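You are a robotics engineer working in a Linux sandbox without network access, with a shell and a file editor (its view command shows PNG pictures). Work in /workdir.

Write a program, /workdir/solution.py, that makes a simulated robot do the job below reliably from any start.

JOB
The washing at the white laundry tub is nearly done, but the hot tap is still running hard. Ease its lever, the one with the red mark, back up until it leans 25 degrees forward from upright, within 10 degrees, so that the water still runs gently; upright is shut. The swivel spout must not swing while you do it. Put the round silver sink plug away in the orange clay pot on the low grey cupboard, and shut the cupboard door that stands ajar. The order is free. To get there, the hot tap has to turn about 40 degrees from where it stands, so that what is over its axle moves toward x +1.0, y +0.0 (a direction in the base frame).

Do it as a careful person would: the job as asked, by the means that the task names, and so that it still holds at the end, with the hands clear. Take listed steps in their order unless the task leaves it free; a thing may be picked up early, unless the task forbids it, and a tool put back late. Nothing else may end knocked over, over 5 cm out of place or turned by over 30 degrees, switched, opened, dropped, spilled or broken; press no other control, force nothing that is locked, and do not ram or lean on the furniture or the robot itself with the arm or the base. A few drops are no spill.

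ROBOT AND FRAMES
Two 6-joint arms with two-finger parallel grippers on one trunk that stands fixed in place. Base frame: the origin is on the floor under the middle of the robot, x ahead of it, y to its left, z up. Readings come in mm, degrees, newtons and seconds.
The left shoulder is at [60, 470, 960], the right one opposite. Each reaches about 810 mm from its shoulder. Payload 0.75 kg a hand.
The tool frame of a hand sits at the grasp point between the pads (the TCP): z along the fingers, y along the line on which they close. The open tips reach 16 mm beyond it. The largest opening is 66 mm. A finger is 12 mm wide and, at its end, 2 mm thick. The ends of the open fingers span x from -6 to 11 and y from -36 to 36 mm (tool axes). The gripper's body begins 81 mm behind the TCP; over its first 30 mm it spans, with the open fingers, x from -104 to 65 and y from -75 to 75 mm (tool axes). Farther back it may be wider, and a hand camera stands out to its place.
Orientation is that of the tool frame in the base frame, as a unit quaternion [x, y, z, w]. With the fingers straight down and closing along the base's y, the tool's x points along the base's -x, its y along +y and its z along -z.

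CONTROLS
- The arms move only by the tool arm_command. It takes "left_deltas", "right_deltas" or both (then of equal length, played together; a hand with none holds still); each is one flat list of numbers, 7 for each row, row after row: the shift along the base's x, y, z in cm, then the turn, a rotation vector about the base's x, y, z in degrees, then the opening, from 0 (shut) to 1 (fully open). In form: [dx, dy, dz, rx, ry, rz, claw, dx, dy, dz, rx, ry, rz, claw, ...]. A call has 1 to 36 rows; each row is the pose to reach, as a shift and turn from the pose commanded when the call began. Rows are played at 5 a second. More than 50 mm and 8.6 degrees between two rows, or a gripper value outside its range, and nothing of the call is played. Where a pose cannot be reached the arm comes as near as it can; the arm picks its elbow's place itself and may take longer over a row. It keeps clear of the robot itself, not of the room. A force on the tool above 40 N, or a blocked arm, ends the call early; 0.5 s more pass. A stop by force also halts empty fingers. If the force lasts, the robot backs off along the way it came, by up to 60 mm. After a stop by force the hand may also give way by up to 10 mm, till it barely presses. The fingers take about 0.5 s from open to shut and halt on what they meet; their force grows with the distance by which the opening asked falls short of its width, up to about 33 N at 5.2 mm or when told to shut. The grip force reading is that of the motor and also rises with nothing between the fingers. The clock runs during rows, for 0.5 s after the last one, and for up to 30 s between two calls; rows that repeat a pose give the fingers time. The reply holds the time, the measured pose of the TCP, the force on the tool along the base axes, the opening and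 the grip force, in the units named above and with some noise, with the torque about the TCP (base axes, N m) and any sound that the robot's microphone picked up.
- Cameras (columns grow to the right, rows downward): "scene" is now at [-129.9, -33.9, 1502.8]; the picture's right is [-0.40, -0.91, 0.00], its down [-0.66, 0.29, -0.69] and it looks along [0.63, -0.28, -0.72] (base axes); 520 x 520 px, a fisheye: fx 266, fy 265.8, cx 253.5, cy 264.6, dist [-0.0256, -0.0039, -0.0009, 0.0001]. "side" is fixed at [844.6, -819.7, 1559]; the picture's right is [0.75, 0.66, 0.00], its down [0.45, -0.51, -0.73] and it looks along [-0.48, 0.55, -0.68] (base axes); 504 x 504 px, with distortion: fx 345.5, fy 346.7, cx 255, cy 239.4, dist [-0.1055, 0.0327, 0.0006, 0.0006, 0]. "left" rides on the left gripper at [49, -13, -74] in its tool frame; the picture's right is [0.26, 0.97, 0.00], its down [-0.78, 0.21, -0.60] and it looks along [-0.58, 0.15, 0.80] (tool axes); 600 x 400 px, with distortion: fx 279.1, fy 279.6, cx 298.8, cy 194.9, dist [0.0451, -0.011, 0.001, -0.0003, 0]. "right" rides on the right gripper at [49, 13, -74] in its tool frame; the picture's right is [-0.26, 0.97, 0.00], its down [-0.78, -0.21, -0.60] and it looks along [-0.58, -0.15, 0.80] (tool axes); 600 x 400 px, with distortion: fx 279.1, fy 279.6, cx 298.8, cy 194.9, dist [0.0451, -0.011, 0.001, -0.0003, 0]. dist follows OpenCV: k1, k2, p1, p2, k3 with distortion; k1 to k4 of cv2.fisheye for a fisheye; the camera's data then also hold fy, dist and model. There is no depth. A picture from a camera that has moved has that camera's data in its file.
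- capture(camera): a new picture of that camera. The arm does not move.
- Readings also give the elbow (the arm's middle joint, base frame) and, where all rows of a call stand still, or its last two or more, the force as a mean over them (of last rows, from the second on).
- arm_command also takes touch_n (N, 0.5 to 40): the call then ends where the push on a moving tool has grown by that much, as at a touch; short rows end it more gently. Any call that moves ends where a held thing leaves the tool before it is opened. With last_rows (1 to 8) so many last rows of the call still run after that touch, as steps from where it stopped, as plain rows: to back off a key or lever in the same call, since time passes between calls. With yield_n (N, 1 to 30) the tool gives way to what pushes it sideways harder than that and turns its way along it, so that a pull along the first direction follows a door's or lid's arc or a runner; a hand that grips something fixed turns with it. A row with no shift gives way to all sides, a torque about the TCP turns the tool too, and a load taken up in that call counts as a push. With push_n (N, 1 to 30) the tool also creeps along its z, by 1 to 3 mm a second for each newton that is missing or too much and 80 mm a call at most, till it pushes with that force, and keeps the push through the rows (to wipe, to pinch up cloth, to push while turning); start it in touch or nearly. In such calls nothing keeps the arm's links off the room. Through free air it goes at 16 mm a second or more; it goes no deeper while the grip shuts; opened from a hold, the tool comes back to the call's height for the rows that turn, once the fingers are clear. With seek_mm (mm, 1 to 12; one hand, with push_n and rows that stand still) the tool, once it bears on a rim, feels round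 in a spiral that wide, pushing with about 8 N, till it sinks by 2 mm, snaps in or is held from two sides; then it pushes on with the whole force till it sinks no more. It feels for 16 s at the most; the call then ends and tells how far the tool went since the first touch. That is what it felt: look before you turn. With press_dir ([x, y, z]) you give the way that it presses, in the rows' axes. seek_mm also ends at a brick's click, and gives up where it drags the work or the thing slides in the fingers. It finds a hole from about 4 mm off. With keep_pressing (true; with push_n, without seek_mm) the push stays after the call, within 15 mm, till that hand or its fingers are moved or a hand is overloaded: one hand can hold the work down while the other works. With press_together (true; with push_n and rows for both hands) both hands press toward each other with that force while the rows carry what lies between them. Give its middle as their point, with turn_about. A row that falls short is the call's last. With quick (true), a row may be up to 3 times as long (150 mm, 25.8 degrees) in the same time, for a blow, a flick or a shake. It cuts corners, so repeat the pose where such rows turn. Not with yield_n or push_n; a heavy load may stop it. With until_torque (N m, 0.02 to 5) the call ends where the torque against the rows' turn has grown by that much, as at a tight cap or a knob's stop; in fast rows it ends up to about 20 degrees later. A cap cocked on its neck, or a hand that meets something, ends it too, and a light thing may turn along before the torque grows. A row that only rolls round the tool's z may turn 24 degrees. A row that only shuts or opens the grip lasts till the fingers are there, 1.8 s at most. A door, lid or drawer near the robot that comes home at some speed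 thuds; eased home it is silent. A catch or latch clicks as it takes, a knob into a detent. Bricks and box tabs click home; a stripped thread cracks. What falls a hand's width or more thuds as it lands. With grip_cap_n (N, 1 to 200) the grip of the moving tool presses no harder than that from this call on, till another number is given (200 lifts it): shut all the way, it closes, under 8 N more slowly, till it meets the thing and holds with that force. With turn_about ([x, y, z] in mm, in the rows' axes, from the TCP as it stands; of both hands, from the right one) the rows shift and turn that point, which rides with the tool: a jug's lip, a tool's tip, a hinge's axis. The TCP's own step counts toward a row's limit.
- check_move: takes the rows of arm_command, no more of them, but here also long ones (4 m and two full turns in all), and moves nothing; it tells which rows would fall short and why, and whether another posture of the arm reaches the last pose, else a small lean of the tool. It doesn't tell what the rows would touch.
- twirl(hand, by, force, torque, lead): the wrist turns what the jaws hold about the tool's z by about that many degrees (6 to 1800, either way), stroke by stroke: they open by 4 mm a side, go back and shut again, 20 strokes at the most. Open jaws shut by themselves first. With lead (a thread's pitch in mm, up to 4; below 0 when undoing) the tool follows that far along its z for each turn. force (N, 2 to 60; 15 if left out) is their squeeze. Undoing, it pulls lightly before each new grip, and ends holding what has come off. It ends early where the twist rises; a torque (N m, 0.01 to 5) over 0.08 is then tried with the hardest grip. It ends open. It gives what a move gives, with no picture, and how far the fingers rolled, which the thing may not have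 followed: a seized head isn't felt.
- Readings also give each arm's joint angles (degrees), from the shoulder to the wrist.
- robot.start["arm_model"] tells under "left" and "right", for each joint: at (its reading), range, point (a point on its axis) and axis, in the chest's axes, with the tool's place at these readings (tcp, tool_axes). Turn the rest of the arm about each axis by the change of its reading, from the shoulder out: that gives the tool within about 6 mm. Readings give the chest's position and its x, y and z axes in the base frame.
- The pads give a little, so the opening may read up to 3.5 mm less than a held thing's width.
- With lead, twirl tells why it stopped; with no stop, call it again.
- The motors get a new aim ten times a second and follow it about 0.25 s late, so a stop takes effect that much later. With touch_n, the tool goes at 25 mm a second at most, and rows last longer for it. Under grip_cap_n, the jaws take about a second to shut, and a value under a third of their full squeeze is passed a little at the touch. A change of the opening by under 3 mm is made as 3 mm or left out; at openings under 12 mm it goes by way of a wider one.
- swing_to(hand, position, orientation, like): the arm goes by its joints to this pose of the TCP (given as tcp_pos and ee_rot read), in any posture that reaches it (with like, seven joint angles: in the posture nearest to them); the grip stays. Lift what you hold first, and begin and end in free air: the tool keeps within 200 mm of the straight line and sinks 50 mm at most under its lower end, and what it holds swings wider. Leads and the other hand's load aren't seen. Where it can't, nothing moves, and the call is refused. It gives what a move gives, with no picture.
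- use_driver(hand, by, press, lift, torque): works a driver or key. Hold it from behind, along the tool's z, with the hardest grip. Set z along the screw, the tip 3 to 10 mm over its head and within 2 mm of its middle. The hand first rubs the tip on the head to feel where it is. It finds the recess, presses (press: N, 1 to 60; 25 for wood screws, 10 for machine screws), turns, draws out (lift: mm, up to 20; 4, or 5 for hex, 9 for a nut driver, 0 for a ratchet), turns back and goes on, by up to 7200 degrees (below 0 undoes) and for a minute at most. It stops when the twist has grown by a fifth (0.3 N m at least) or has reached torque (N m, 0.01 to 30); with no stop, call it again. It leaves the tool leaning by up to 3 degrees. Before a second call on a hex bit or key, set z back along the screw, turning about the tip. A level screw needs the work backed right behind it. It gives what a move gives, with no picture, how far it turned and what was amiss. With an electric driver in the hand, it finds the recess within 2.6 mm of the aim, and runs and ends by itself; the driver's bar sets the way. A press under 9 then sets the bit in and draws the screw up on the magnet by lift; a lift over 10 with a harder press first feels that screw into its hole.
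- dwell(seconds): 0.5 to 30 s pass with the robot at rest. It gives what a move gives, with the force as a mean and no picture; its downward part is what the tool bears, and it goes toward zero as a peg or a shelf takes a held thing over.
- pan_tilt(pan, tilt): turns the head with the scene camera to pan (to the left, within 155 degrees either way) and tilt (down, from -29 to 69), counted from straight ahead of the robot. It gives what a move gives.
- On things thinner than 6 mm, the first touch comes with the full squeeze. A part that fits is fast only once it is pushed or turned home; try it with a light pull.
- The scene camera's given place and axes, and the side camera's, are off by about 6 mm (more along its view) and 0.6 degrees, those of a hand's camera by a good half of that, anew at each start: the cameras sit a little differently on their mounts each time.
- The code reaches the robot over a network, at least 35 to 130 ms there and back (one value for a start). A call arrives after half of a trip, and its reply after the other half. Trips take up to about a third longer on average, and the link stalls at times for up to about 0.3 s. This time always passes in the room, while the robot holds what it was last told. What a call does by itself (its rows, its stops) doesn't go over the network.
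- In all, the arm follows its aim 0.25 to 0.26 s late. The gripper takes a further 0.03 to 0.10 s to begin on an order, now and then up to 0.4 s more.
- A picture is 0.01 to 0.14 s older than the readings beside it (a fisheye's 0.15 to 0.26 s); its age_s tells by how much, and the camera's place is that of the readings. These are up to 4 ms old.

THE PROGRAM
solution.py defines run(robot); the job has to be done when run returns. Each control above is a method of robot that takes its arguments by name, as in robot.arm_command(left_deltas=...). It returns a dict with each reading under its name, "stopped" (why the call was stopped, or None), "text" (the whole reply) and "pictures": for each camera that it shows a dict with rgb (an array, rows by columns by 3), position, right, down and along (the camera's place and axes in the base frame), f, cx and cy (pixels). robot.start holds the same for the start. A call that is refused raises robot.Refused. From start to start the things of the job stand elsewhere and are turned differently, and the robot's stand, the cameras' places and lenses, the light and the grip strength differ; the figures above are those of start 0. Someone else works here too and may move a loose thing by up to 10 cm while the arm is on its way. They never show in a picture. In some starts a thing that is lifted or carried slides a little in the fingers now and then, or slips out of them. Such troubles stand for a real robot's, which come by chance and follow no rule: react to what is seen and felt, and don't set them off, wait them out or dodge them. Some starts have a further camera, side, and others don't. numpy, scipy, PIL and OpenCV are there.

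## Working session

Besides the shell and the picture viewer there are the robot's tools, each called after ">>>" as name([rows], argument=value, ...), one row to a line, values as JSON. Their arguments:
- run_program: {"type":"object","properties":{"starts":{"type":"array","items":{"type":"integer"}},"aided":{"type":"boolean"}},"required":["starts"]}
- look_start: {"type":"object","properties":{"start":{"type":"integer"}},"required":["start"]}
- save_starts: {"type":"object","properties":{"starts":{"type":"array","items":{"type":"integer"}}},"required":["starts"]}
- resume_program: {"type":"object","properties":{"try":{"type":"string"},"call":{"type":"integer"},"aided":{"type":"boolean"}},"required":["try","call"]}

Start 0 reads:
t: 0.0
left_tcp_pos: [269.9, 106.2, 1101.7]
left_ee_rot: [0.001, 1.0, 0.005, -0.003]
left_contact_force: [-0.1, 0.8, -0.7]
left_torque: [-0.02, -0.04, -0.02]
left_width: 66.0
left_grasp_force: 0.1
left_joint angles: [60.0, 13.7, 0.0, 64.0, 0.1, 103.0, 59.9]
left_elbow: [124.8, 358.2, 1237.0]
right_tcp_pos: [303.9, -735.8, 1102.0]
right_ee_rot: [0.0, 1.0, 0.004, -0.004]
right_contact_force: [0.7, -0.1, -0.6]
right_torque: [-0.01, -0.01, -0.05]
right_width: 66.0
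right_grasp_force: 0.1
right_joint angles: [-47.4, 1.3, 0.0, 80.4, -0.1, 99.0, -47.4]
right_elbow: [105.0, -519.1, 1259.1]
chest position: [0.1, -0.1, 960.0]
chest axes: [[1.0, -0.0004, 0.0], [0.0004, 1.0, 0.0], [0.0, 0.0, 1.0]]
head pan, tilt: [-23.8, 46.4]
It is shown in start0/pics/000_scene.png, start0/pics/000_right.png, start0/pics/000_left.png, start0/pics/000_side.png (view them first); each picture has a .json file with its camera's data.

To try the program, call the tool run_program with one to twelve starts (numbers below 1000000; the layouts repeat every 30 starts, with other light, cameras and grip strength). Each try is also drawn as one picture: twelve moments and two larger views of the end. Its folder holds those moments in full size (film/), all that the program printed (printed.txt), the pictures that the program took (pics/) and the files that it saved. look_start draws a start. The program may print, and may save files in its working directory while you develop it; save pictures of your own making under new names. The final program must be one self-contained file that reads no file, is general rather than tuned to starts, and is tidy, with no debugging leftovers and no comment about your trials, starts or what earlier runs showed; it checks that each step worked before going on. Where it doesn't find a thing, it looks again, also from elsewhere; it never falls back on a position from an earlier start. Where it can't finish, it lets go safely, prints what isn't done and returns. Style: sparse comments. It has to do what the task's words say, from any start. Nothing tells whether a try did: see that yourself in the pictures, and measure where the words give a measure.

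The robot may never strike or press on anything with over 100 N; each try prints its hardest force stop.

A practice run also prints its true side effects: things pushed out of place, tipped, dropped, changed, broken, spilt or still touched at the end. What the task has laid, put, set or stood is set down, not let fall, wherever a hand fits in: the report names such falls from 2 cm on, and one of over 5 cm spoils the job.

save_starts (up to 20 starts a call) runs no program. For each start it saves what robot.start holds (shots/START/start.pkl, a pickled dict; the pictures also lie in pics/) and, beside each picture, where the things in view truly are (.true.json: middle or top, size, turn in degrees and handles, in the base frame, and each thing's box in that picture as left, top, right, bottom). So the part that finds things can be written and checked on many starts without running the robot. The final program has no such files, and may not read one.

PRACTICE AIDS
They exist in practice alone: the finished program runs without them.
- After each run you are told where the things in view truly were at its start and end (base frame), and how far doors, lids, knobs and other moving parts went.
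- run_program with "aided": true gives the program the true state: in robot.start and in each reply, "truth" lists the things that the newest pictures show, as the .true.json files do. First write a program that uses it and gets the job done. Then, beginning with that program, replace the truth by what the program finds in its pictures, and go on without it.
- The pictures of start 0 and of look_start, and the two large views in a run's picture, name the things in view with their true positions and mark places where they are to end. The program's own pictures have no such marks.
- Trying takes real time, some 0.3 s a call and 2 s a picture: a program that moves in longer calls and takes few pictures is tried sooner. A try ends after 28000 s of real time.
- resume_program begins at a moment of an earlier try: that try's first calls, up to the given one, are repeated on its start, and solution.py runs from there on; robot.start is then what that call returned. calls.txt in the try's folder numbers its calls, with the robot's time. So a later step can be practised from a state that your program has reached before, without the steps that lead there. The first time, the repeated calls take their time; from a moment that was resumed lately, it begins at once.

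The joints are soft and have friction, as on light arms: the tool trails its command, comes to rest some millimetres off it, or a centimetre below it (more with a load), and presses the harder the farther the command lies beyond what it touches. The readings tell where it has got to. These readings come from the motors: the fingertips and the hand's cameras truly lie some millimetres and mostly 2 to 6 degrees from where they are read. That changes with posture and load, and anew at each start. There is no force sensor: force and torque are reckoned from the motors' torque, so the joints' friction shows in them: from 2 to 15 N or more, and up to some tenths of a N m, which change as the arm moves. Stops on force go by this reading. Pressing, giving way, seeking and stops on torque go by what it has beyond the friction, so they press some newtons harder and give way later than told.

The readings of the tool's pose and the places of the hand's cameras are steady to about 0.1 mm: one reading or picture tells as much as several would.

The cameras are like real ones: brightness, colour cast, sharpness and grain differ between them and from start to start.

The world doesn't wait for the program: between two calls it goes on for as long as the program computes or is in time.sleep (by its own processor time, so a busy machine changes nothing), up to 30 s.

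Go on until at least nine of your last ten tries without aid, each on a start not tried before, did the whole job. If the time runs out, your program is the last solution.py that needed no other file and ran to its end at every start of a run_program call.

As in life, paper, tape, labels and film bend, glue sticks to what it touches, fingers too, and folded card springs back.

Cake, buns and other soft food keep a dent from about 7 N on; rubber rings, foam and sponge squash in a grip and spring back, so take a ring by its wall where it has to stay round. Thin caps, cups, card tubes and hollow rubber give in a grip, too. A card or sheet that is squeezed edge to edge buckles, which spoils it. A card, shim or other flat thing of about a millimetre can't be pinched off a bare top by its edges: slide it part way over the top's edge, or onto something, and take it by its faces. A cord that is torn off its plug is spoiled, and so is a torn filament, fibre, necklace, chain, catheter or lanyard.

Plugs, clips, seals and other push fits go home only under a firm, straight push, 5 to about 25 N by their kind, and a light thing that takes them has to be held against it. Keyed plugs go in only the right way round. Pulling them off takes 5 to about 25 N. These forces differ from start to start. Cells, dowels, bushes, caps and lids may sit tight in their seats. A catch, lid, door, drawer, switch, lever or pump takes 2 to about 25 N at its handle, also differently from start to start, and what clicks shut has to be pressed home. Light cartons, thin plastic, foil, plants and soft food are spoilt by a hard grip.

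```bash
cd /workdir; ls -laR . | head -50; cat start0/pics/*.json; nproc; free -g; python3 -c "import cv2, numpy, scipy; print(cv2.__version__, numpy.__version__, scipy.__version__)"; pip list 2>/dev/null
```

```text
.:
total 16
drwxr-xr-x  4 agent agent 4096 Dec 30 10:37 .
drwxr-xr-x 22 root  root  4096 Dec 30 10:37 ..
drwxr-xr-x  2 agent agent 4096 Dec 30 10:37 pics
drwxr-xr-x  3 agent agent 4096 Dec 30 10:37 start0

./pics:
total 8
drwxr-xr-x 2 agent agent 4096 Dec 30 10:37 .
drwxr-xr-x 4 agent agent 4096 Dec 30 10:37 ..

./start0:
total 12
drwxr-xr-x 3 agent agent 4096 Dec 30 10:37 .
drwxr-xr-x 4 agent agent 4096 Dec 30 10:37 ..
drwxr-xr-x 2 agent agent 4096 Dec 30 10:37 pics

./start0/pics:
total 1704
drwxr-xr-x 2 agent agent   4096 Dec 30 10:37 .
drwxr-xr-x 3 agent agent   4096 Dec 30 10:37 ..
-rw-r--r-- 1 agent agent    271 Jan  1  1970 000_left.json
-rw-r--r-- 1 agent agent 370776 Jan  1  1970 000_left.png
-rw-r--r-- 1 agent agent    274 Jan  1  1970 000_right.json
-rw-r--r-- 1 agent agent 322801 Jan  1  1970 000_right.png
-rw-r--r-- 1 agent agent    274 Jan  1  1970 000_scene.json
-rw-r--r-- 1 agent agent 526512 Jan  1  1970 000_scene.png
-rw-r--r-- 1 agent agent    273 Jan  1  1970 000_side.json
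-rw-r--r-- 1 agent agent 493762 Jan  1  1970 000_side.png
{"position": [221.2, 92.7, 1175.2], "right": [-0.2547, 0.967, 0.0107], "down": [0.7806, 0.1992, 0.5924], "along": [0.5707, 0.1592, -0.8056], "f": 279.1, "cx": 298.8, "cy": 194.9, "fy": 279.6, "dist": [0.0451, -0.011, 0.001, -0.0003, 0], "model": "radial", "age_s": 0.105}{"position": [255.4, -723.8, 1176.6], "right": [0.2556, 0.9668, 0.0047], "down": [0.7819, -0.2096, 0.587], "along": [0.5685, -0.1464, -0.8096], "f": 279.1, "cx": 298.8, "cy": 194.9, "fy": 279.6, "dist": [0.0451, -0.011, 0.001, -0.0003, 0], "model": "radial", "age_s": 0.113}{"position": [-129.9, -33.9, 1502.8], "right": [-0.4036, -0.9149, 0.0], "down": [-0.6623, 0.2922, -0.69], "along": [0.6313, -0.2785, -0.7238], "f": 266.0, "cx": 253.5, "cy": 264.6, "fy": 265.8, "dist": [-0.0256, -0.0039, -0.0009, 0.0001], "model": "fisheye", "age_s": 0.209}{"position": [844.6, -819.7, 1559.0], "right": [0.7487, 0.6629, 0.0], "down": [0.4519, -0.5104, -0.7316], "along": [-0.485, 0.5478, -0.6817], "f": 345.5, "cx": 255.0, "cy": 239.4, "fy": 346.7, "dist": [-0.1055, 0.0327, 0.0006, 0.0006, 0], "model": "radial", "age_s": 0.087}2
               total        used        free      shared  buff/cache   available
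Mem:               3           0           3           0           0           3
Swap:              0           0           0
4.12.0 2.3.5 1.16.1
```

View /workdir/start0/pics/000_scene.png

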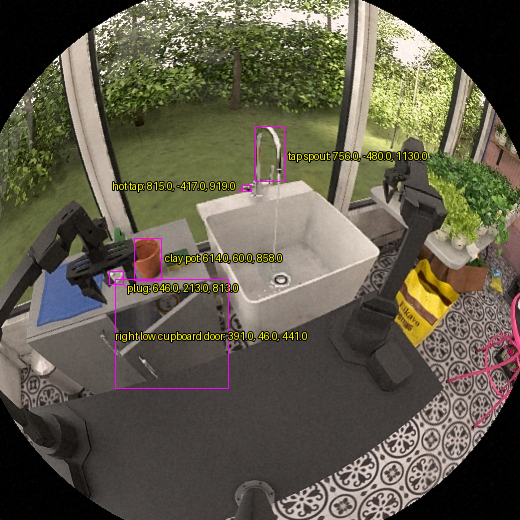

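View /workdir/start0/pics/000_side.png

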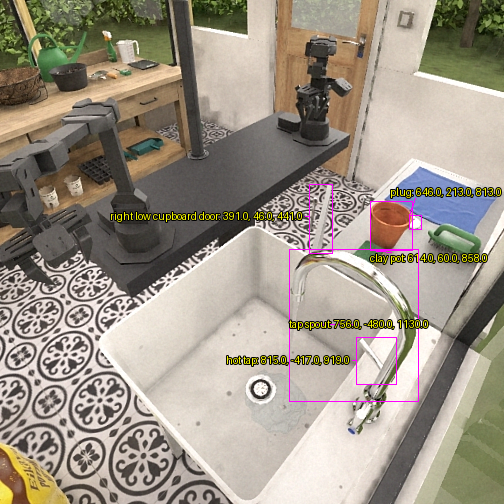

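View /workdir/start0/pics/000_left.png

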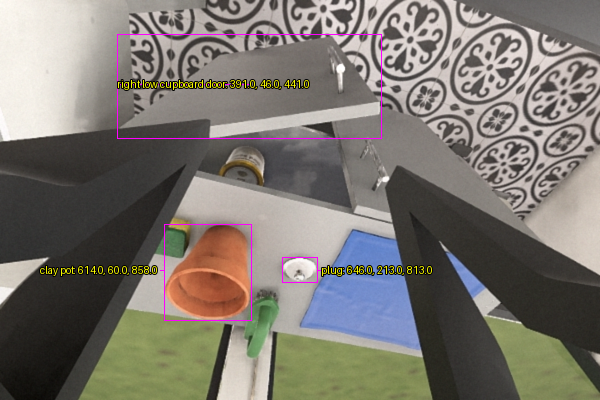

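View /workdir/start0/pics/000_right.png

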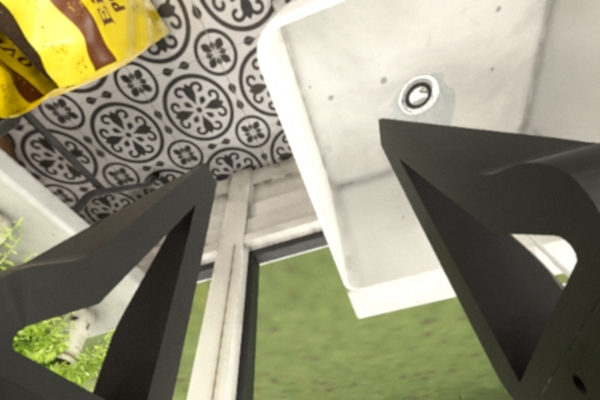

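>>> save_starts(starts=[0,1,2,3,4,5,6,7,8,9,10,11,12,13,14,15,16,17,18,19])

```text
shots/0: start.pkl, pics/000_scene.true.json, pics/000_right.true.json, pics/000_left.true.json, pics/000_side.true.json
shots/1: start.pkl, pics/000_scene.true.json, pics/000_right.true.json, pics/000_left.true.json, pics/000_side.true.json
shots/2: start.pkl, pics/000_scene.true.json, pics/000_right.true.json, pics/000_left.true.json, pics/000_side.true.json
shots/3: start.pkl, pics/000_scene.true.json, pics/000_right.true.json, pics/000_left.true.json, pics/000_side.true.json
shots/4: start.pkl, pics/000_scene.true.json, pics/000_right.true.json, pics/000_left.true.json, pics/000_side.true.json
shots/5: start.pkl, pics/000_scene.true.json, pics/000_right.true.json, pics/000_left.true.json, pics/000_side.true.json
shots/6: start.pkl, pics/000_scene.true.json, pics/000_right.true.json, pics/000_left.true.json, pics/000_side.true.json
shots/7: start.pkl, pics/000_scene.true.json, pics/000_right.true.json, pics/000_left.true.json, pics/000_side.true.json
shots/8: start.pkl, pics/000_scene.true.json, pics/000_right.true.json, pics/000_left.true.json, pics/000_side.true.json
shots/9: start.pkl, pics/000_scene.true.json, pics/000_right.true.json, pics/000_left.true.json, pics/000_side.true.json
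shots/10: start.pkl, pics/000_scene.true.json, pics/000_right.true.json, pics/000_left.true.json, pics/000_side.true.json
shots/11: start.pkl, pics/000_scene.true.json, pics/000_right.true.json, pics/000_left.true.json, pics/000_side.true.json
shots/12: start.pkl, pics/000_scene.true.json, pics/000_right.true.json, pics/000_left.true.json, pics/000_side.true.json
shots/13: start.pkl, pics/000_scene.true.json, pics/000_right.true.json, pics/000_left.true.json, pics/000_side.true.json
shots/14: start.pkl, pics/000_scene.true.json, pics/000_right.true.json, pics/000_left.true.json, pics/000_side.true.json
shots/15: start.pkl, pics/000_scene.true.json, pics/000_right.true.json, pics/000_left.true.json, pics/000_side.true.json
shots/16: start.pkl, pics/000_scene.true.json, pics/000_right.true.json, pics/000_left.true.json, pics/000_side.true.json
shots/17: start.pkl, pics/000_scene.true.json, pics/000_right.true.json, pics/000_left.true.json, pics/000_side.true.json
shots/18: start.pkl, pics/000_scene.true.json, pics/000_right.true.json, pics/000_left.true.json, pics/000_side.true.json
shots/19: start.pkl, pics/000_scene.true.json, pics/000_right.true.json, pics/000_left.true.json, pics/000_side.true.json
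```

```bash
cd /workdir; ls -R shots/0; cat shots/0/pics/*.true.json; python3 -c "
import pickle
d=pickle.load(open('shots/0/start.pkl','rb'))
for k,v in d.items():
    if k=='pictures':
        for c,p in v.items():
            print(c,{a:(b if a!='rgb' else b.shape) for a,b in p.items()})
    else: print(k,repr(v))
"
```

```text
shots/0:
pics
start.pkl

shots/0/pics:
000_left.json
000_left.png
000_left.true.json
000_right.json
000_right.png
000_right.true.json
000_scene.json
000_scene.png
000_scene.true.json
000_side.json
000_side.png
000_side.true.json
{"time_s": 0.0, "things": [{"name": "hot tap", "centre": [815.0, -417.0, 919.0], "handles": [[775.0, -408.0, 938.0]], "moves": "turns", "axis": [0.0, -1.0, 0.0], "pivot": [834.0, -439.0, 910.0], "now": 65.0, "shut_open": [0.0, 85.0]}, {"name": "plug", "centre": [646.0, 213.0, 813.0], "size": [68.0, 68.0, 27.0], "yaw": -54.0, "tilt": 0, "foot_top_z": [800.0, 827.0], "handles": [[646.0, 213.0, 822.0]], "box": [282, 257, 317, 282]}, {"name": "clay pot", "centre": [614.0, 60.0, 858.0], "size": [124.0, 124.0, 116.0], "yaw": 180.0, "tilt": 0, "foot_top_z": [800.0, 915.0], "box": [164, 224, 251, 320]}, {"name": "right low cupboard door", "centre": [391.0, 46.0, 441.0], "handles": [[284.0, 164.0, 670.0]], "moves": "turns", "axis": [0.0, 0.0, 1.0], "pivot": [467.0, -139.0, 440.0], "now": 25.0, "shut_open": [0.0, 108.0], "box": [117, 34, 381, 138]}, {"name": "tap spout", "centre": [756.0, -480.0, 1130.0], "handles": [[644.0, -480.0, 1093.0]], "moves": "turns", "axis": [0.0, 0.0, 1.0], "pivot": [834.0, -480.0, 950.0], "now": 0.0, "shut_open": [0.0, 60.0]}]}{"time_s": 0.0, "things": [{"name": "hot tap", "centre": [815.0, -417.0, 919.0], "handles": [[775.0, -408.0, 938.0]], "moves": "turns", "axis": [0.0, -1.0, 0.0], "pivot": [834.0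, -439.0, 910.0], "now": 65.0, "shut_open": [0.0, 85.0]}, {"name": "plug", "centre": [646.0, 213.0, 813.0], "size": [68.0, 68.0, 27.0], "yaw": -54.0, "tilt": 0, "foot_top_z": [800.0, 827.0], "handles": [[646.0, 213.0, 822.0]]}, {"name": "clay pot", "centre": [614.0, 60.0, 858.0], "size": [124.0, 124.0, 116.0], "yaw": 180.0, "tilt": 0, "foot_top_z": [800.0, 915.0]}, {"name": "right low cupboard door", "centre": [391.0, 46.0, 441.0], "handles": [[284.0, 164.0, 670.0]], "moves": "turns", "axis": [0.0, 0.0, 1.0], "pivot": [467.0, -139.0, 440.0], "now": 25.0, "shut_open": [0.0, 108.0]}, {"name": "tap spout", "centre": [756.0, -480.0, 1130.0], "handles": [[644.0, -480.0, 1093.0]], "moves": "turns", "axis": [0.0, 0.0, 1.0], "pivot": [834.0, -480.0, 950.0], "now": 0.0, "shut_open": [0.0, 60.0]}]}{"time_s": 0.0, "things": [{"name": "hot tap", "centre": [815.0, -417.0, 919.0], "handles": [[775.0, -408.0, 938.0]], "moves": "turns", "axis": [0.0, -1.0, 0.0], "pivot": [834.0, -439.0, 910.0], "now": 65.0, "shut_open": [0.0, 85.0], "box": [242, 185, 251, 191]}, {"name": "plug", "centre": [646.0, 213.0, 813.0], "size": [68.0, 68.0, 27.0], "yaw": -54.0, "tilt": 0, "foot_top_z": [800.0, 827.0], "handles": [[646.0, 213.0, 822.0]], "box": [109, 271, 123, 284]}, {"name": "clay pot", "centre": [614.0, 60.0, 858.0], "size": [124.0, 124.0, 116.0], "yaw": 180.0, "tilt": 0, "foot_top_z": [800.0, 915.0], "box": [134, 238, 161, 280]}, {"name": "right low cupboard door", "centre": [391.0, 46.0, 441.0], "handles": [[284.0, 164.0, 670.0]], "moves": "turns", "axis": [0.0, 0.0, 1.0], "pivot": [467.0, -139.0, 440.0], "now": 25.0, "shut_open": [0.0, 108.0], "box": [115, 279, 228, 388]}, {"name": "tap spout", "centre": [756.0, -480.0, 1130.0], "handles": [[644.0, -480.0, 1093.0]], "moves": "turns", "axis":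 [0.0, 0.0, 1.0], "pivot": [834.0, -480.0, 950.0], "now": 0.0, "shut_open": [0.0, 60.0], "box": [255, 126, 284, 181]}]}{"time_s": 0.0, "things": [{"name": "hot tap", "centre": [815.0, -417.0, 919.0], "handles": [[775.0, -408.0, 938.0]], "moves": "turns", "axis": [0.0, -1.0, 0.0], "pivot": [834.0, -439.0, 910.0], "now": 65.0, "shut_open": [0.0, 85.0], "box": [356, 337, 396, 384]}, {"name": "plug", "centre": [646.0, 213.0, 813.0], "size": [68.0, 68.0, 27.0], "yaw": -54.0, "tilt": 0, "foot_top_z": [800.0, 827.0], "handles": [[646.0, 213.0, 822.0]], "box": [409, 215, 421, 229]}, {"name": "clay pot", "centre": [614.0, 60.0, 858.0], "size": [124.0, 124.0, 116.0], "yaw": 180.0, "tilt": 0, "foot_top_z": [800.0, 915.0], "box": [370, 201, 412, 250]}, {"name": "right low cupboard door", "centre": [391.0, 46.0, 441.0], "handles": [[284.0, 164.0, 670.0]], "moves": "turns", "axis": [0.0, 0.0, 1.0], "pivot": [467.0, -139.0, 440.0], "now": 25.0, "shut_open": [0.0, 108.0], "box": [309, 184, 332, 253]}, {"name": "tap spout", "centre": [756.0, -480.0, 1130.0], "handles": [[644.0, -480.0, 1093.0]], "moves": "turns", "axis": [0.0, 0.0, 1.0], "pivot": [834.0, -480.0, 950.0], "now": 0.0, "shut_open": [0.0, 60.0], "box": [289, 249, 418, 401]}]}stopped None
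text 't: 0.0\nleft_tcp_pos: [269.9, 106.2, 1101.7]\nleft_ee_rot: [0.001, 1.0, 0.005, -0.003]\nleft_contact_force: [-0.1, 0.8, -0.7]\nleft_torque: [-0.02, -0.04, -0.02]\nleft_width: 66.0\nleft_grasp_force: 0.1\nleft_joint angles: [60.0, 13.7, 0.0, 64.0, 0.1, 103.0, 59.9]\nleft_elbow: [124.8, 358.2, 1237.0]\nright_tcp_pos: [303.9, -735.8, 1102.0]\nright_ee_rot: [0.0, 1.0, 0.004, -0.004]\nright_contact_force: [0.7, -0.1, -0.6]\nright_torque: [-0.01, -0.01, -0.05]\nright_width: 66.0\nright_grasp_force: 0.1\nright_joint angles: [-47.4, 1.3, 0.0, 80.4, -0.1, 99.0, -47.4]\nright_elbow: [105.0, -519.1, 1259.1]\nchest position: [0.1, -0.1, 960.0]\nchest axes: [[1.0, -0.0004, 0.0], [0.0004, 1.0, 0.0], [0.0, 0.0, 1.0]]\nhead pan, tilt: [-23.8, 46.4]'
t 0.0
left_tcp_pos [269.9, 106.2, 1101.7]
left_ee_rot [0.001, 1.0, 0.005, -0.003]
left_contact_force [-0.1, 0.8, -0.7]
left_torque [-0.02, -0.04, -0.02]
left_width 66.0
left_grasp_force 0.1
left_joint angles [60.0, 13.7, 0.0, 64.0, 0.1, 103.0, 59.9]
left_elbow [124.8, 358.2, 1237.0]
right_tcp_pos [303.9, -735.8, 1102.0]
right_ee_rot [0.0, 1.0, 0.004, -0.004]
right_contact_force [0.7, -0.1, -0.6]
right_torque [-0.01, -0.01, -0.05]
right_width 66.0
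right_grasp_force 0.1
right_joint angles [-47.4, 1.3, 0.0, 80.4, -0.1, 99.0, -47.4]
right_elbow [105.0, -519.1, 1259.1]
chest position [0.1, -0.1, 960.0]
chest axes [[1.0, -0.0004, 0.0], [0.0004, 1.0, 0.0], [0.0, 0.0, 1.0]]
head pan, tilt [-23.8, 46.4]
scene {'position': array([-129.9,  -33.9, 1502.8]), 'right': array([-0.4036, -0.9149,  0.    ]), 'down': array([-0.6623,  0.2922, -0.69  ]), 'along': array([ 0.6313, -0.2785, -0.7238]), 'f': 266.0, 'cx': 253.5, 'cy': 264.6, 'fy': 265.8, 'dist': array([-0.0256, -0.0039, -0.0009,  0.0001]), 'model': 'fisheye', 'age_s': 0.209, 'rgb': (520, 520, 3)}
right {'position': array([ 255.4, -723.8, 1176.6]), 'right': array([0.2556, 0.9668, 0.0047]), 'down': array([ 0.7819, -0.2096,  0.587 ]), 'along': array([ 0.5685, -0.1464, -0.8096]), 'f': 279.1, 'cx': 298.8, 'cy': 194.9, 'fy': 279.6, 'dist': array([ 0.0451, -0.011 ,  0.001 , -0.0003,  0.    ]), 'model': 'radial', 'age_s': 0.113, 'rgb': (400, 600, 3)}
left {'position': array([ 221.2,   92.7, 1175.2]), 'right': array([-0.2547,  0.967 ,  0.0107]), 'down': array([0.7806, 0.1992, 0.5924]), 'along': array([ 0.5707,  0.1592, -0.8056]), 'f': 279.1, 'cx': 298.8, 'cy': 194.9, 'fy': 279.6, 'dist': array([ 0.0451, -0.011 ,  0.001 , -0.0003,  0.    ]), 'model': 'radial', 'age_s': 0.105, 'rgb': (400, 600, 3)}
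side {'position': array([ 844.6, -819.7, 1559. ]), 'right': array([0.7487, 0.6629, 0.    ]), 'down': array([ 0.4519, -0.5104, -0.7316]), 'along': array([-0.485 ,  0.5478, -0.6817]), 'f': 345.5, 'cx': 255.0, 'cy': 239.4, 'fy': 346.7, 'dist': array([-0.1055,  0.0327,  0.0006,  0.0006,  0.    ]), 'model': 'radial', 'age_s': 0.087, 'rgb': (504, 504, 3)}
arm_model {'left': {'at': [60.0, 13.71, 0.0, 63.97, 0.06, 103.0, 59.87], 'range': [[-175.0, 175.0], [-104.0, 70.0], [0.0, 0.0], [2.0, 178.0], [-175.0, 175.0], [-105.0, 126.0], [-175.0, 175.0]], 'point': [[60.0, 470.0, -48.0], [60.0, 470.0, 0.0], [60.0, 470.0, 0.0], [124.5, 358.3, 277.3], [222.2, 189.1, 320.0], [271.0, 104.5, 341.3], [270.3, 105.5, 236.6]], 'axis': [[0.0, 0.0, -1.0], [0.8661, 0.4999, 0.0], [0.0, 0.0, 0.0], [0.8661, 0.4999, 0.0], [-0.4884, 0.8461, -0.2134], [0.8662, 0.4997, -0.001], [0.0068, -0.0098, 0.9999]], 'slides': [False, False, False, False, False, False, False], 'tcp': [269.7, 106.4, 141.6], 'tool_axes': [[-1.0, 0.0017, 0.006], [0.0017, 1.0, 0.0098], [-0.006, 0.0098, -0.9999]]}, 'right': {'at': [-47.38, 1.29, 0.0, 80.44, -0.06, 98.97, -47.45], 'range': [[-175.0, 175.0], [-104.0, 70.0], [0.0, 0.0], [2.0, 178.0], [-175.0, 175.0], [-105.0, 126.0], [-175.0, 175.0]], 'point': [[60.0, -470.0, -48.1], [60.0, -470.0, 0.0], [60.0, -470.0, 0.0], [104.9, -518.8, 298.6], [238.9, -664.4, 327.4], [305.9, -737.2, 341.8], [305.0, -736.4, 237.0]], 'axis': [[0.0, 0.0, 1.0], [0.7359, 0.6771, 0.0], [0.0, 0.0, 0.0], [0.7359, 0.6771, 0.0], [0.6701, -0.7282, 0.1439], [0.736, 0.677, -0.001], [-0.009, 0.0082, -0.9999]], 'slides': [False, False, False, False, False, False, False], 'tcp': [304.2, -735.6, 142.0], 'tool_axes': [[-1.0, -0.0003, 0.0082], [-0.0002, 1.0, 0.0082], [-0.0082, 0.0082, -0.9999]]}}
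```

```bash
cd /workdir; mkdir -p dev; cat > dev/summ.py <<'E'
import json,pickle,sys,glob,os
import numpy as np
for s in sorted(int(x) for x in os.listdir('shots')):
    d=pickle.load(open(f'shots/{s}/start.pkl','rb'))
    T={}
    for f in glob.glob(f'shots/{s}/pics/*.true.json'):
        for t in json.load(open(f))['things']:
            T.setdefault(t['name'],t)
    print('---',s,list(d['pictures']),d['head pan, tilt'],'L',d['left_tcp_pos'],'R',d['right_tcp_pos'],'chest',d['chest position'], 'scene',d['pictures']['scene']['position'], d['pictures']['scene']['rgb'].shape,d['pictures']['scene']['model'])
    for n,t in T.items():
        print('   ',n,{k:v for k,v in t.items() if k not in('name','box','moves','tilt','shut_open')})
E
python3 dev/summ.py
```

```text
--- 0 ['scene', 'right', 'left', 'side'] [-23.8, 46.4] L [269.9, 106.2, 1101.7] R [303.9, -735.8, 1102.0] chest [0.1, -0.1, 960.0] scene [-129.9  -33.9 1502.8] (520, 520, 3) fisheye
    hot tap {'centre': [815.0, -417.0, 919.0], 'handles': [[775.0, -408.0, 938.0]], 'axis': [0.0, -1.0, 0.0], 'pivot': [834.0, -439.0, 910.0], 'now': 65.0}
    plug {'centre': [646.0, 213.0, 813.0], 'size': [68.0, 68.0, 27.0], 'yaw': -54.0, 'foot_top_z': [800.0, 827.0], 'handles': [[646.0, 213.0, 822.0]]}
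    clay pot {'centre': [614.0, 60.0, 858.0], 'size': [124.0, 124.0, 116.0], 'yaw': 180.0, 'foot_top_z': [800.0, 915.0]}
    right low cupboard door {'centre': [391.0, 46.0, 441.0], 'handles': [[284.0, 164.0, 670.0]], 'axis': [0.0, 0.0, 1.0], 'pivot': [467.0, -139.0, 440.0], 'now': 25.0}
    tap spout {'centre': [756.0, -480.0, 1130.0], 'handles': [[644.0, -480.0, 1093.0]], 'axis': [0.0, 0.0, 1.0], 'pivot': [834.0, -480.0, 950.0], 'now': 0.0}
--- 1 ['scene', 'right', 'left', 'side'] [7.2, 62.4] L [286.9, 47.6, 1100.8] R [280.0, -762.2, 1089.4] chest [0.2, -0.1, 959.9] scene [-141.     8.3 1481.6] (520, 520, 3) fisheye
    hot tap {'centre': [815.0, -466.0, 919.0], 'handles': [[775.0, -458.0, 938.0]], 'axis': [0.0, -1.0, 0.0], 'pivot': [834.0, -489.0, 910.0], 'now': 65.0}
    plug {'centre': [513.0, 110.0, 813.0], 'size': [68.0, 68.0, 27.0], 'yaw': 87.0, 'foot_top_z': [800.0, 827.0], 'handles': [[513.0, 110.0, 822.0]]}
    clay pot {'centre': [634.0, 10.0, 858.0], 'size': [124.0, 124.0, 116.0], 'yaw': -180.0, 'foot_top_z': [800.0, 915.0]}
    right low cupboard door {'centre': [391.0, -4.0, 441.0], 'handles': [[284.0, 114.0, 670.0]], 'axis': [0.0, 0.0, 1.0], 'pivot': [467.0, -189.0, 440.0], 'now': 25.0}
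    tap spout {'centre': [756.0, -530.0, 1130.0], 'handles': [[644.0, -530.0, 1093.0]], 'axis': [0.0, 0.0, 1.0], 'pivot': [834.0, -530.0, 950.0], 'now': 0.0}
--- 2 ['scene', 'right', 'left', 'side'] [-4.1, 33.6] L [273.6, 96.1, 1101.9] R [305.8, -740.9, 1088.1] chest [-0.0, -0.3, 960.1] scene [-113.6   -6.6 1522.8] (520, 520, 3) fisheye
    hot tap {'centre': [815.0, -417.0, 919.0], 'handles': [[775.0, -408.0, 938.0]], 'axis': [0.0, -1.0, 0.0], 'pivot': [834.0, -439.0, 910.0], 'now': 65.0}
    plug {'centre': [618.0, 199.0, 813.0], 'size': [68.0, 68.0, 27.0], 'yaw': -12.0, 'foot_top_z': [800.0, 827.0], 'handles': [[618.0, 199.0, 822.0]]}
    clay pot {'centre': [591.0, 60.0, 858.0], 'size': [124.0, 124.0, 116.0], 'yaw': 180.0, 'foot_top_z': [800.0, 915.0]}
    right low cupboard door {'centre': [391.0, 46.0, 441.0], 'handles': [[284.0, 164.0, 670.0]], 'axis': [0.0, 0.0, 1.0], 'pivot': [467.0, -139.0, 440.0], 'now': 25.0}
    tap spout {'centre': [756.0, -480.0, 1130.0], 'handles': [[644.0, -480.0, 1093.0]], 'axis': [0.0, 0.0, 1.0], 'pivot': [834.0, -480.0, 950.0], 'now': 0.0}
--- 3 ['scene', 'right', 'left', 'side'] [16.9, 58.2] L [273.6, 96.2, 1101.1] R [304.7, -740.9, 1089.9] chest [-0.1, -0.2, 960.1] scene [-138.4   20.8 1486.6] (520, 520, 3) fisheye
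    hot tap {'centre': [815.0, -416.0, 919.0], 'handles': [[775.0, -408.0, 938.0]], 'axis': [0.0, -1.0, 0.0], 'pivot': [834.0, -439.0, 910.0], 'now': 65.0}
    plug {'centre': [562.0, 185.0, 813.0], 'size': [68.0, 68.0, 27.0], 'yaw': -149.0, 'foot_top_z': [800.0, 827.0], 'handles': [[562.0, 185.0, 822.0]]}
    clay pot {'centre': [626.0, 60.0, 858.0], 'size': [124.0, 124.0, 116.0], 'yaw': -180.0, 'foot_top_z': [800.0, 915.0]}
    right low cupboard door {'centre': [391.0, 46.0, 441.0], 'handles': [[284.0, 164.0, 670.0]], 'axis': [0.0, 0.0, 1.0], 'pivot': [467.0, -138.0, 440.0], 'now': 25.0}
    tap spout {'centre': [756.0, -480.0, 1130.0], 'handles': [[644.0, -480.0, 1093.0]], 'axis': [0.0, 0.0, 1.0], 'pivot': [834.0, -480.0, 950.0], 'now': 0.0}
--- 4 ['scene', 'right', 'left', 'side'] [-0.1, 37.9] L [274.6, 92.8, 1101.2] R [303.8, -742.8, 1089.2] chest [0.1, 0.1, 959.9] scene [-1.1600e+02 -1.0000e-01  1.5159e+03] (520, 520, 3) fisheye
    hot tap {'centre': [815.0, -417.0, 919.0], 'handles': [[775.0, -408.0, 938.0]], 'axis': [0.0, -1.0, 0.0], 'pivot': [834.0, -439.0, 910.0], 'now': 65.0}
    plug {'centre': [547.0, 200.0, 813.0], 'size': [68.0, 68.0, 27.0], 'yaw': -25.0, 'foot_top_z': [800.0, 827.0], 'handles': [[547.0, 200.0, 822.0]]}
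    clay pot {'centre': [570.0, 27.0, 858.0], 'size': [124.0, 124.0, 116.0], 'yaw': 180.0, 'foot_top_z': [800.0, 915.0]}
    right low cupboard door {'centre': [391.0, 46.0, 441.0], 'handles': [[284.0, 164.0, 670.0]], 'axis': [0.0, 0.0, 1.0], 'pivot': [467.0, -139.0, 440.0], 'now': 25.0}
    tap spout {'centre': [756.0, -480.0, 1130.0], 'handles': [[644.0, -480.0, 1093.0]], 'axis': [0.0, 0.0, 1.0], 'pivot': [834.0, -480.0, 950.0], 'now': 0.0}
    sponge {'centre': [570.0, -83.0, 816.0], 'corners': [[540.0, -128.0, 829.0], [600.0, -128.0, 803.0], [600.0, -38.0, 803.0], [540.0, -38.0, 803.0]], 'top_z': 832.0}
--- 5 ['scene', 'right', 'left', 'side'] [-1.0, 28.9] L [282.9, 65.0, 1101.0] R [281.8, -760.2, 1090.9] chest [-0.1, 0.0, 960.1] scene [-111.    -1.6 1530.6] (520, 520, 3) fisheye
    hot tap {'centre': [815.0, -467.0, 919.0], 'handles': [[775.0, -458.0, 938.0]], 'axis': [0.0, -1.0, 0.0], 'pivot': [834.0, -489.0, 910.0], 'now': 65.0}
    plug {'centre': [556.0, 146.0, 813.0], 'size': [68.0, 68.0, 27.0], 'yaw': 98.0, 'foot_top_z': [800.0, 827.0], 'handles': [[556.0, 146.0, 822.0]]}
    clay pot {'centre': [584.0, 19.0, 858.0], 'size': [124.0, 124.0, 116.0], 'yaw': -174.0, 'foot_top_z': [800.0, 915.0]}
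    right low cupboard door {'centre': [391.0, -4.0, 441.0], 'handles': [[284.0, 114.0, 670.0]], 'axis': [0.0, 0.0, 1.0], 'pivot': [467.0, -189.0, 440.0], 'now': 25.0}
    tap spout {'centre': [756.0, -530.0, 1130.0], 'handles': [[644.0, -530.0, 1093.0]], 'axis': [0.0, 0.0, 1.0], 'pivot': [834.0, -530.0, 950.0], 'now': 0.0}
--- 6 ['scene', 'right', 'left', 'side'] [-0.6, 50.2] L [282.7, 65.7, 1101.1] R [305.5, -741.0, 1088.5] chest [-0.1, 0.1, 959.9] scene [-1.2640e+02 -8.0000e-01  1.4974e+03] (520, 520, 3) fisheye
    hot tap {'centre': [815.0, -416.0, 919.0], 'handles': [[775.0, -408.0, 938.0]], 'axis': [0.0, -1.0, 0.0], 'pivot': [834.0, -439.0, 910.0], 'now': 65.0}
    plug {'centre': [542.0, 191.0, 813.0], 'size': [68.0, 68.0, 27.0], 'yaw': -35.0, 'foot_top_z': [800.0, 827.0], 'handles': [[542.0, 191.0, 822.0]]}
    clay pot {'centre': [614.0, 60.0, 858.0], 'size': [124.0, 124.0, 116.0], 'yaw': -180.0, 'foot_top_z': [800.0, 915.0]}
    right low cupboard door {'centre': [391.0, 46.0, 441.0], 'handles': [[284.0, 164.0, 670.0]], 'axis': [0.0, 0.0, 1.0], 'pivot': [467.0, -138.0, 440.0], 'now': 25.0}
    tap spout {'centre': [756.0, -480.0, 1130.0], 'handles': [[644.0, -480.0, 1093.0]], 'axis': [0.0, 0.0, 1.0], 'pivot': [834.0, -480.0, 950.0], 'now': 0.0}
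--- 7 ['scene', 'right', 'left', 'side'] [-27.6, 48.4] L [272.8, 99.1, 1101.6] R [305.5, -740.4, 1092.6] chest [0.1, -0.0, 960.0] scene [-134.   -38.2 1500. ] (520, 520, 3) fisheye
    hot tap {'centre': [815.0, -417.0, 919.0], 'handles': [[775.0, -408.0, 938.0]], 'axis': [0.0, -1.0, 0.0], 'pivot': [834.0, -439.0, 910.0], 'now': 65.0}
    plug {'centre': [630.0, 192.0, 813.0], 'size': [68.0, 68.0, 27.0], 'yaw': -126.0, 'foot_top_z': [800.0, 827.0], 'handles': [[630.0, 192.0, 822.0]]}
    clay pot {'centre': [595.0, 60.0, 858.0], 'size': [124.0, 124.0, 116.0], 'yaw': 180.0, 'foot_top_z': [800.0, 915.0]}
    right low cupboard door {'centre': [391.0, 46.0, 441.0], 'handles': [[284.0, 164.0, 670.0]], 'axis': [0.0, 0.0, 1.0], 'pivot': [467.0, -139.0, 440.0], 'now': 25.0}
    tap spout {'centre': [756.0, -480.0, 1130.0], 'handles': [[644.0, -480.0, 1093.0]], 'axis': [0.0, 0.0, 1.0], 'pivot': [834.0, -480.0, 950.0], 'now': 0.0}
--- 8 ['scene', 'right', 'left', 'side'] [-3.4, 65.0] L [277.4, 84.3, 1101.2] R [304.1, -739.7, 1095.8] chest [0.0, 0.0, 960.0] scene [-144.    -3.7 1478.6] (520, 520, 3) fisheye
    hot tap {'centre': [815.0, -417.0, 919.0], 'handles': [[775.0, -408.0, 938.0]], 'axis': [0.0, -1.0, 0.0], 'pivot': [834.0, -439.0, 910.0], 'now': 65.0}
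    plug {'centre': [547.0, 193.0, 813.0], 'size': [68.0, 68.0, 27.0], 'yaw': -79.0, 'foot_top_z': [800.0, 827.0], 'handles': [[547.0, 193.0, 822.0]]}
    clay pot {'centre': [602.0, 60.0, 858.0], 'size': [124.0, 124.0, 116.0], 'yaw': 180.0, 'foot_top_z': [800.0, 915.0]}
    right low cupboard door {'centre': [391.0, 46.0, 441.0], 'handles': [[284.0, 164.0, 670.0]], 'axis': [0.0, 0.0, 1.0], 'pivot': [467.0, -139.0, 440.0], 'now': 25.0}
    tap spout {'centre': [756.0, -480.0, 1130.0], 'handles': [[644.0, -480.0, 1093.0]], 'axis': [0.0, 0.0, 1.0], 'pivot': [834.0, -480.0, 950.0], 'now': 0.0}
--- 9 ['scene', 'right', 'left', 'side'] [-7.1, 36.3] L [279.6, 77.6, 1100.9] R [240.8, -669.0, 1137.7] chest [-0.2, -0.1, 960.1] scene [-115.6  -11.3 1518.5] (520, 520, 3) fisheye
    hot tap {'centre': [815.0, -417.0, 919.0], 'handles': [[775.0, -408.0, 938.0]], 'axis': [0.0, -1.0, 0.0], 'pivot': [834.0, -439.0, 910.0], 'now': 65.0}
    plug {'centre': [538.0, 201.0, 813.0], 'size': [68.0, 68.0, 27.0], 'yaw': -111.0, 'foot_top_z': [800.0, 827.0], 'handles': [[538.0, 201.0, 822.0]]}
    clay pot {'centre': [638.0, 60.0, 858.0], 'size': [124.0, 124.0, 116.0], 'yaw': 180.0, 'foot_top_z': [800.0, 915.0]}
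    right low cupboard door {'centre': [391.0, 46.0, 441.0], 'handles': [[284.0, 164.0, 670.0]], 'axis': [0.0, 0.0, 1.0], 'pivot': [467.0, -139.0, 440.0], 'now': 25.0}
    tap spout {'centre': [756.0, -480.0, 1130.0], 'handles': [[644.0, -480.0, 1093.0]], 'axis': [0.0, 0.0, 1.0], 'pivot': [834.0, -480.0, 950.0], 'now': 0.0}
--- 10 ['scene', 'right', 'left', 'side'] [8.2, 68.5] L [281.0, 73.5, 1101.1] R [304.9, -740.7, 1089.0] chest [0.0, -0.2, 960.2] scene [-149.2    8.4 1474.9] (520, 520, 3) fisheye
    hot tap {'centre': [815.0, -417.0, 919.0], 'handles': [[775.0, -408.0, 938.0]], 'axis': [0.0, -1.0, 0.0], 'pivot': [834.0, -439.0, 910.0], 'now': 65.0}
    plug {'centre': [624.0, 188.0, 813.0], 'size': [68.0, 68.0, 27.0], 'yaw': 37.0, 'foot_top_z': [800.0, 827.0], 'handles': [[624.0, 188.0, 822.0]]}
    clay pot {'centre': [592.0, 60.0, 858.0], 'size': [124.0, 124.0, 116.0], 'yaw': 180.0, 'foot_top_z': [800.0, 915.0]}
    right low cupboard door {'centre': [391.0, 46.0, 441.0], 'handles': [[284.0, 164.0, 670.0]], 'axis': [0.0, 0.0, 1.0], 'pivot': [467.0, -139.0, 440.0], 'now': 25.0}
    tap spout {'centre': [756.0, -480.0, 1130.0], 'handles': [[644.0, -480.0, 1093.0]], 'axis': [0.0, 0.0, 1.0], 'pivot': [834.0, -480.0, 950.0], 'now': 0.0}
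    sponge {'centre': [592.0, -50.0, 816.0], 'corners': [[562.0, -95.0, 829.0], [622.0, -95.0, 803.0], [622.0, -5.0, 803.0], [562.0, -5.0, 803.0]], 'top_z': 832.0}
--- 11 ['scene', 'right', 'left', 'side'] [10.4, 61.4] L [277.0, 87.5, 1101.4] R [323.6, -723.6, 1091.1] chest [0.1, 0.1, 960.0] scene [-140.2   12.2 1482.8] (520, 520, 3) fisheye
    hot tap {'centre': [815.0, -366.0, 919.0], 'handles': [[775.0, -358.0, 938.0]], 'axis': [0.0, -1.0, 0.0], 'pivot': [834.0, -389.0, 910.0], 'now': 65.0}
    plug {'centre': [520.0, 193.0, 813.0], 'size': [68.0, 68.0, 27.0], 'yaw': 167.0, 'foot_top_z': [800.0, 827.0], 'handles': [[520.0, 193.0, 822.0]]}
    clay pot {'centre': [570.0, 74.0, 858.0], 'size': [124.0, 124.0, 116.0], 'yaw': -180.0, 'foot_top_z': [800.0, 915.0]}
    right low cupboard door {'centre': [391.0, 96.0, 441.0], 'handles': [[284.0, 214.0, 670.0]], 'axis': [0.0, 0.0, 1.0], 'pivot': [467.0, -89.0, 440.0], 'now': 25.0}
    tap spout {'centre': [756.0, -430.0, 1130.0], 'handles': [[644.0, -430.0, 1093.0]], 'axis': [0.0, 0.0, 1.0], 'pivot': [834.0, -430.0, 950.0], 'now': 0.0}
    sponge {'centre': [570.0, -36.0, 816.0], 'corners': [[540.0, -81.0, 829.0], [600.0, -81.0, 803.0], [600.0, 9.0, 803.0], [540.0, 9.0, 803.0]], 'top_z': 832.0}
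--- 12 ['scene', 'right', 'left', 'side'] [-0.9, 51.5] L [286.6, 48.1, 1100.5] R [279.1, -757.1, 1100.8] chest [-0.2, -0.2, 960.2] scene [-1.2780e+02 -1.2000e+00  1.4955e+03] (520, 520, 3) fisheye
    hot tap {'centre': [815.0, -466.0, 919.0], 'handles': [[775.0, -458.0, 938.0]], 'axis': [0.0, -1.0, 0.0], 'pivot': [834.0, -489.0, 910.0], 'now': 65.0}
    plug {'centre': [629.0, 133.0, 813.0], 'size': [68.0, 68.0, 27.0], 'yaw': 28.0, 'foot_top_z': [800.0, 827.0], 'handles': [[629.0, 133.0, 822.0]]}
    clay pot {'centre': [586.0, 10.0, 858.0], 'size': [124.0, 124.0, 116.0], 'yaw': -180.0, 'foot_top_z': [800.0, 915.0]}
    right low cupboard door {'centre': [391.0, -4.0, 441.0], 'handles': [[284.0, 114.0, 670.0]], 'axis': [0.0, 0.0, 1.0], 'pivot': [467.0, -189.0, 440.0], 'now': 25.0}
    tap spout {'centre': [756.0, -530.0, 1130.0], 'handles': [[644.0, -530.0, 1093.0]], 'axis': [0.0, 0.0, 1.0], 'pivot': [834.0, -530.0, 950.0], 'now': 0.0}
    sponge {'centre': [586.0, -100.0, 816.0], 'corners': [[556.0, -145.0, 829.0], [616.0, -145.0, 803.0], [616.0, -55.0, 803.0], [556.0, -55.0, 803.0]], 'top_z': 832.0}
--- 13 ['scene', 'right', 'left', 'side'] [-13.1, 49.3] L [281.3, 72.3, 1100.7] R [240.1, -668.7, 1120.7] chest [-0.0, 0.1, 960.1] scene [-127.7  -18.5 1498.6] (520, 520, 3) fisheye
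    hot tap {'centre': [815.0, -416.0, 919.0], 'handles': [[775.0, -408.0, 938.0]], 'axis': [0.0, -1.0, 0.0], 'pivot': [834.0, -439.0, 910.0], 'now': 65.0}
    plug {'centre': [525.0, 200.0, 813.0], 'size': [68.0, 68.0, 27.0], 'yaw': 47.0, 'foot_top_z': [800.0, 827.0], 'handles': [[525.0, 200.0, 822.0]]}
    clay pot {'centre': [531.0, 60.0, 858.0], 'size': [124.0, 124.0, 116.0], 'yaw': -180.0, 'foot_top_z': [800.0, 915.0]}
    right low cupboard door {'centre': [391.0, 46.0, 441.0], 'handles': [[284.0, 164.0, 670.0]], 'axis': [0.0, 0.0, 1.0], 'pivot': [467.0, -138.0, 440.0], 'now': 25.0}
    tap spout {'centre': [756.0, -480.0, 1130.0], 'handles': [[644.0, -480.0, 1093.0]], 'axis': [0.0, 0.0, 1.0], 'pivot': [834.0, -480.0, 950.0], 'now': 0.0}
    sponge {'centre': [531.0, -50.0, 816.0], 'corners': [[501.0, -95.0, 829.0], [561.0, -95.0, 803.0], [561.0, -5.0, 803.0], [501.0, -5.0, 803.0]], 'top_z': 832.0}
--- 14 ['scene', 'right', 'left', 'side'] [-4.9, 52.4] L [281.9, 69.8, 1101.5] R [304.1, -741.6, 1088.7] chest [0.0, -0.1, 960.0] scene [-128.9   -6.6 1494.4] (520, 520, 3) fisheye
    hot tap {'centre': [815.0, -417.0, 919.0], 'handles': [[775.0, -408.0, 938.0]], 'axis': [0.0, -1.0, 0.0], 'pivot': [834.0, -439.0, 910.0], 'now': 65.0}
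    plug {'centre': [602.0, 172.0, 813.0], 'size': [68.0, 68.0, 27.0], 'yaw': -88.0, 'foot_top_z': [800.0, 827.0], 'handles': [[602.0, 172.0, 822.0]]}
    clay pot {'centre': [618.0, 60.0, 858.0], 'size': [124.0, 124.0, 116.0], 'yaw': 180.0, 'foot_top_z': [800.0, 915.0]}
    right low cupboard door {'centre': [391.0, 46.0, 441.0], 'handles': [[284.0, 164.0, 670.0]], 'axis': [0.0, 0.0, 1.0], 'pivot': [467.0, -139.0, 440.0], 'now': 25.0}
    tap spout {'centre': [756.0, -480.0, 1130.0], 'handles': [[644.0, -480.0, 1093.0]], 'axis': [0.0, 0.0, 1.0], 'pivot': [834.0, -480.0, 950.0], 'now': 0.0}
--- 15 ['scene', 'right', 'left', 'side'] [9.3, 60.9] L [282.6, 64.7, 1100.7] R [305.0, -741.6, 1089.0] chest [-0.0, -0.0, 959.8] scene [-139.4   11.1 1483.4] (520, 520, 3) fisheye
    hot tap {'centre': [815.0, -416.0, 919.0], 'handles': [[775.0, -408.0, 938.0]], 'axis': [0.0, -1.0, 0.0], 'pivot': [834.0, -439.0, 910.0], 'now': 65.0}
    plug {'centre': [571.0, 183.0, 813.0], 'size': [68.0, 68.0, 27.0], 'yaw': -114.0, 'foot_top_z': [800.0, 827.0], 'handles': [[571.0, 183.0, 822.0]]}
    clay pot {'centre': [549.0, 60.0, 858.0], 'size': [124.0, 124.0, 116.0], 'yaw': -180.0, 'foot_top_z': [800.0, 915.0]}
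    right low cupboard door {'centre': [391.0, 46.0, 441.0], 'handles': [[284.0, 164.0, 670.0]], 'axis': [0.0, 0.0, 1.0], 'pivot': [467.0, -138.0, 440.0], 'now': 25.0}
    tap spout {'centre': [756.0, -480.0, 1130.0], 'handles': [[644.0, -480.0, 1093.0]], 'axis': [0.0, 0.0, 1.0], 'pivot': [834.0, -480.0, 950.0], 'now': 0.0}
    sponge {'centre': [549.0, -50.0, 816.0], 'corners': [[519.0, -95.0, 829.0], [579.0, -95.0, 803.0], [579.0, -5.0, 803.0], [519.0, -5.0, 803.0]], 'top_z': 832.0}
--- 16 ['scene', 'right', 'left', 'side'] [-24.3, 30.3] L [275.9, 90.7, 1101.8] R [306.1, -740.2, 1091.0] chest [0.0, -0.1, 960.1] scene [-120.   -39.2 1528.3] (520, 520, 3) fisheye
    hot tap {'centre': [815.0, -416.0, 919.0], 'handles': [[775.0, -408.0, 938.0]], 'axis': [0.0, -1.0, 0.0], 'pivot': [834.0, -439.0, 910.0], 'now': 65.0}
    plug {'centre': [618.0, 193.0, 813.0], 'size': [68.0, 68.0, 27.0], 'yaw': 58.0, 'foot_top_z': [800.0, 827.0], 'handles': [[618.0, 193.0, 822.0]]}
    clay pot {'centre': [602.0, 60.0, 858.0], 'size': [124.0, 124.0, 116.0], 'yaw': -180.0, 'foot_top_z': [800.0, 915.0]}
    right low cupboard door {'centre': [391.0, 46.0, 441.0], 'handles': [[284.0, 164.0, 670.0]], 'axis': [0.0, 0.0, 1.0], 'pivot': [467.0, -138.0, 440.0], 'now': 25.0}
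    tap spout {'centre': [756.0, -480.0, 1130.0], 'handles': [[644.0, -480.0, 1093.0]], 'axis': [0.0, 0.0, 1.0], 'pivot': [834.0, -480.0, 950.0], 'now': 0.0}
--- 17 ['scene', 'right', 'left', 'side'] [-4.4, 41.8] L [280.8, 71.8, 1101.2] R [306.1, -740.3, 1090.3] chest [-0.0, 0.1, 959.8] scene [-119.2   -6.8 1509.6] (520, 520, 3) fisheye
    hot tap {'centre': [815.0, -416.0, 919.0], 'handles': [[775.0, -408.0, 938.0]], 'axis': [0.0, -1.0, 0.0], 'pivot': [834.0, -439.0, 910.0], 'now': 65.0}
    plug {'centre': [561.0, 206.0, 813.0], 'size': [68.0, 68.0, 27.0], 'yaw': -141.0, 'foot_top_z': [800.0, 827.0], 'handles': [[561.0, 206.0, 822.0]]}
    clay pot {'centre': [533.0, 60.0, 858.0], 'size': [124.0, 124.0, 116.0], 'yaw': -180.0, 'foot_top_z': [800.0, 915.0]}
    right low cupboard door {'centre': [391.0, 46.0, 441.0], 'handles': [[284.0, 164.0, 670.0]], 'axis': [0.0, 0.0, 1.0], 'pivot': [467.0, -138.0, 440.0], 'now': 25.0}
    tap spout {'centre': [756.0, -480.0, 1130.0], 'handles': [[644.0, -480.0, 1093.0]], 'axis': [0.0, 0.0, 1.0], 'pivot': [834.0, -480.0, 950.0], 'now': 0.0}
    sponge {'centre': [533.0, -50.0, 816.0], 'corners': [[503.0, -95.0, 829.0], [563.0, -95.0, 803.0], [563.0, -5.0, 803.0], [503.0, -5.0, 803.0]], 'top_z': 832.0}
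--- 18 ['scene', 'right', 'left', 'side'] [1.2, 33.0] L [276.5, 88.5, 1101.2] R [304.9, -741.1, 1089.1] chest [-0.1, 0.0, 960.1] scene [-113.     2.  1523.8] (520, 520, 3) fisheye
    hot tap {'centre': [815.0, -416.0, 919.0], 'handles': [[775.0, -408.0, 938.0]], 'axis': [0.0, -1.0, 0.0], 'pivot': [834.0, -439.0, 910.0], 'now': 65.0}
    plug {'centre': [527.0, 188.0, 813.0], 'size': [68.0, 68.0, 27.0], 'yaw': 71.0, 'foot_top_z': [800.0, 827.0], 'handles': [[527.0, 188.0, 822.0]]}
    clay pot {'centre': [618.0, 60.0, 858.0], 'size': [124.0, 124.0, 116.0], 'yaw': -180.0, 'foot_top_z': [800.0, 915.0]}
    right low cupboard door {'centre': [391.0, 46.0, 441.0], 'handles': [[284.0, 164.0, 670.0]], 'axis': [0.0, 0.0, 1.0], 'pivot': [467.0, -138.0, 440.0], 'now': 25.0}
    tap spout {'centre': [756.0, -480.0, 1130.0], 'handles': [[644.0, -480.0, 1093.0]], 'axis': [0.0, 0.0, 1.0], 'pivot': [834.0, -480.0, 950.0], 'now': 0.0}
--- 19 ['scene', 'right', 'left', 'side'] [9.4, 28.0] L [257.4, 134.2, 1140.6] R [329.7, -716.4, 1091.1] chest [0.0, -0.1, 960.0] scene [-111.9   15.7 1532. ] (520, 520, 3) fisheye
    hot tap {'centre': [815.0, -366.0, 919.0], 'handles': [[775.0, -358.0, 938.0]], 'axis': [0.0, -1.0, 0.0], 'pivot': [834.0, -389.0, 910.0], 'now': 65.0}
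    plug {'centre': [571.0, 270.0, 813.0], 'size': [68.0, 68.0, 27.0], 'yaw': 97.0, 'foot_top_z': [800.0, 827.0], 'handles': [[571.0, 270.0, 822.0]]}
    clay pot {'centre': [547.0, 110.0, 858.0], 'size': [124.0, 124.0, 116.0], 'yaw': -180.0, 'foot_top_z': [800.0, 915.0]}
    right low cupboard door {'centre': [391.0, 96.0, 441.0], 'handles': [[284.0, 214.0, 670.0]], 'axis': [0.0, 0.0, 1.0], 'pivot': [467.0, -89.0, 440.0], 'now': 25.0}
    tap spout {'centre': [756.0, -430.0, 1130.0], 'handles': [[644.0, -430.0, 1093.0]], 'axis': [0.0, 0.0, 1.0], 'pivot': [834.0, -430.0, 950.0], 'now': 0.0}
```

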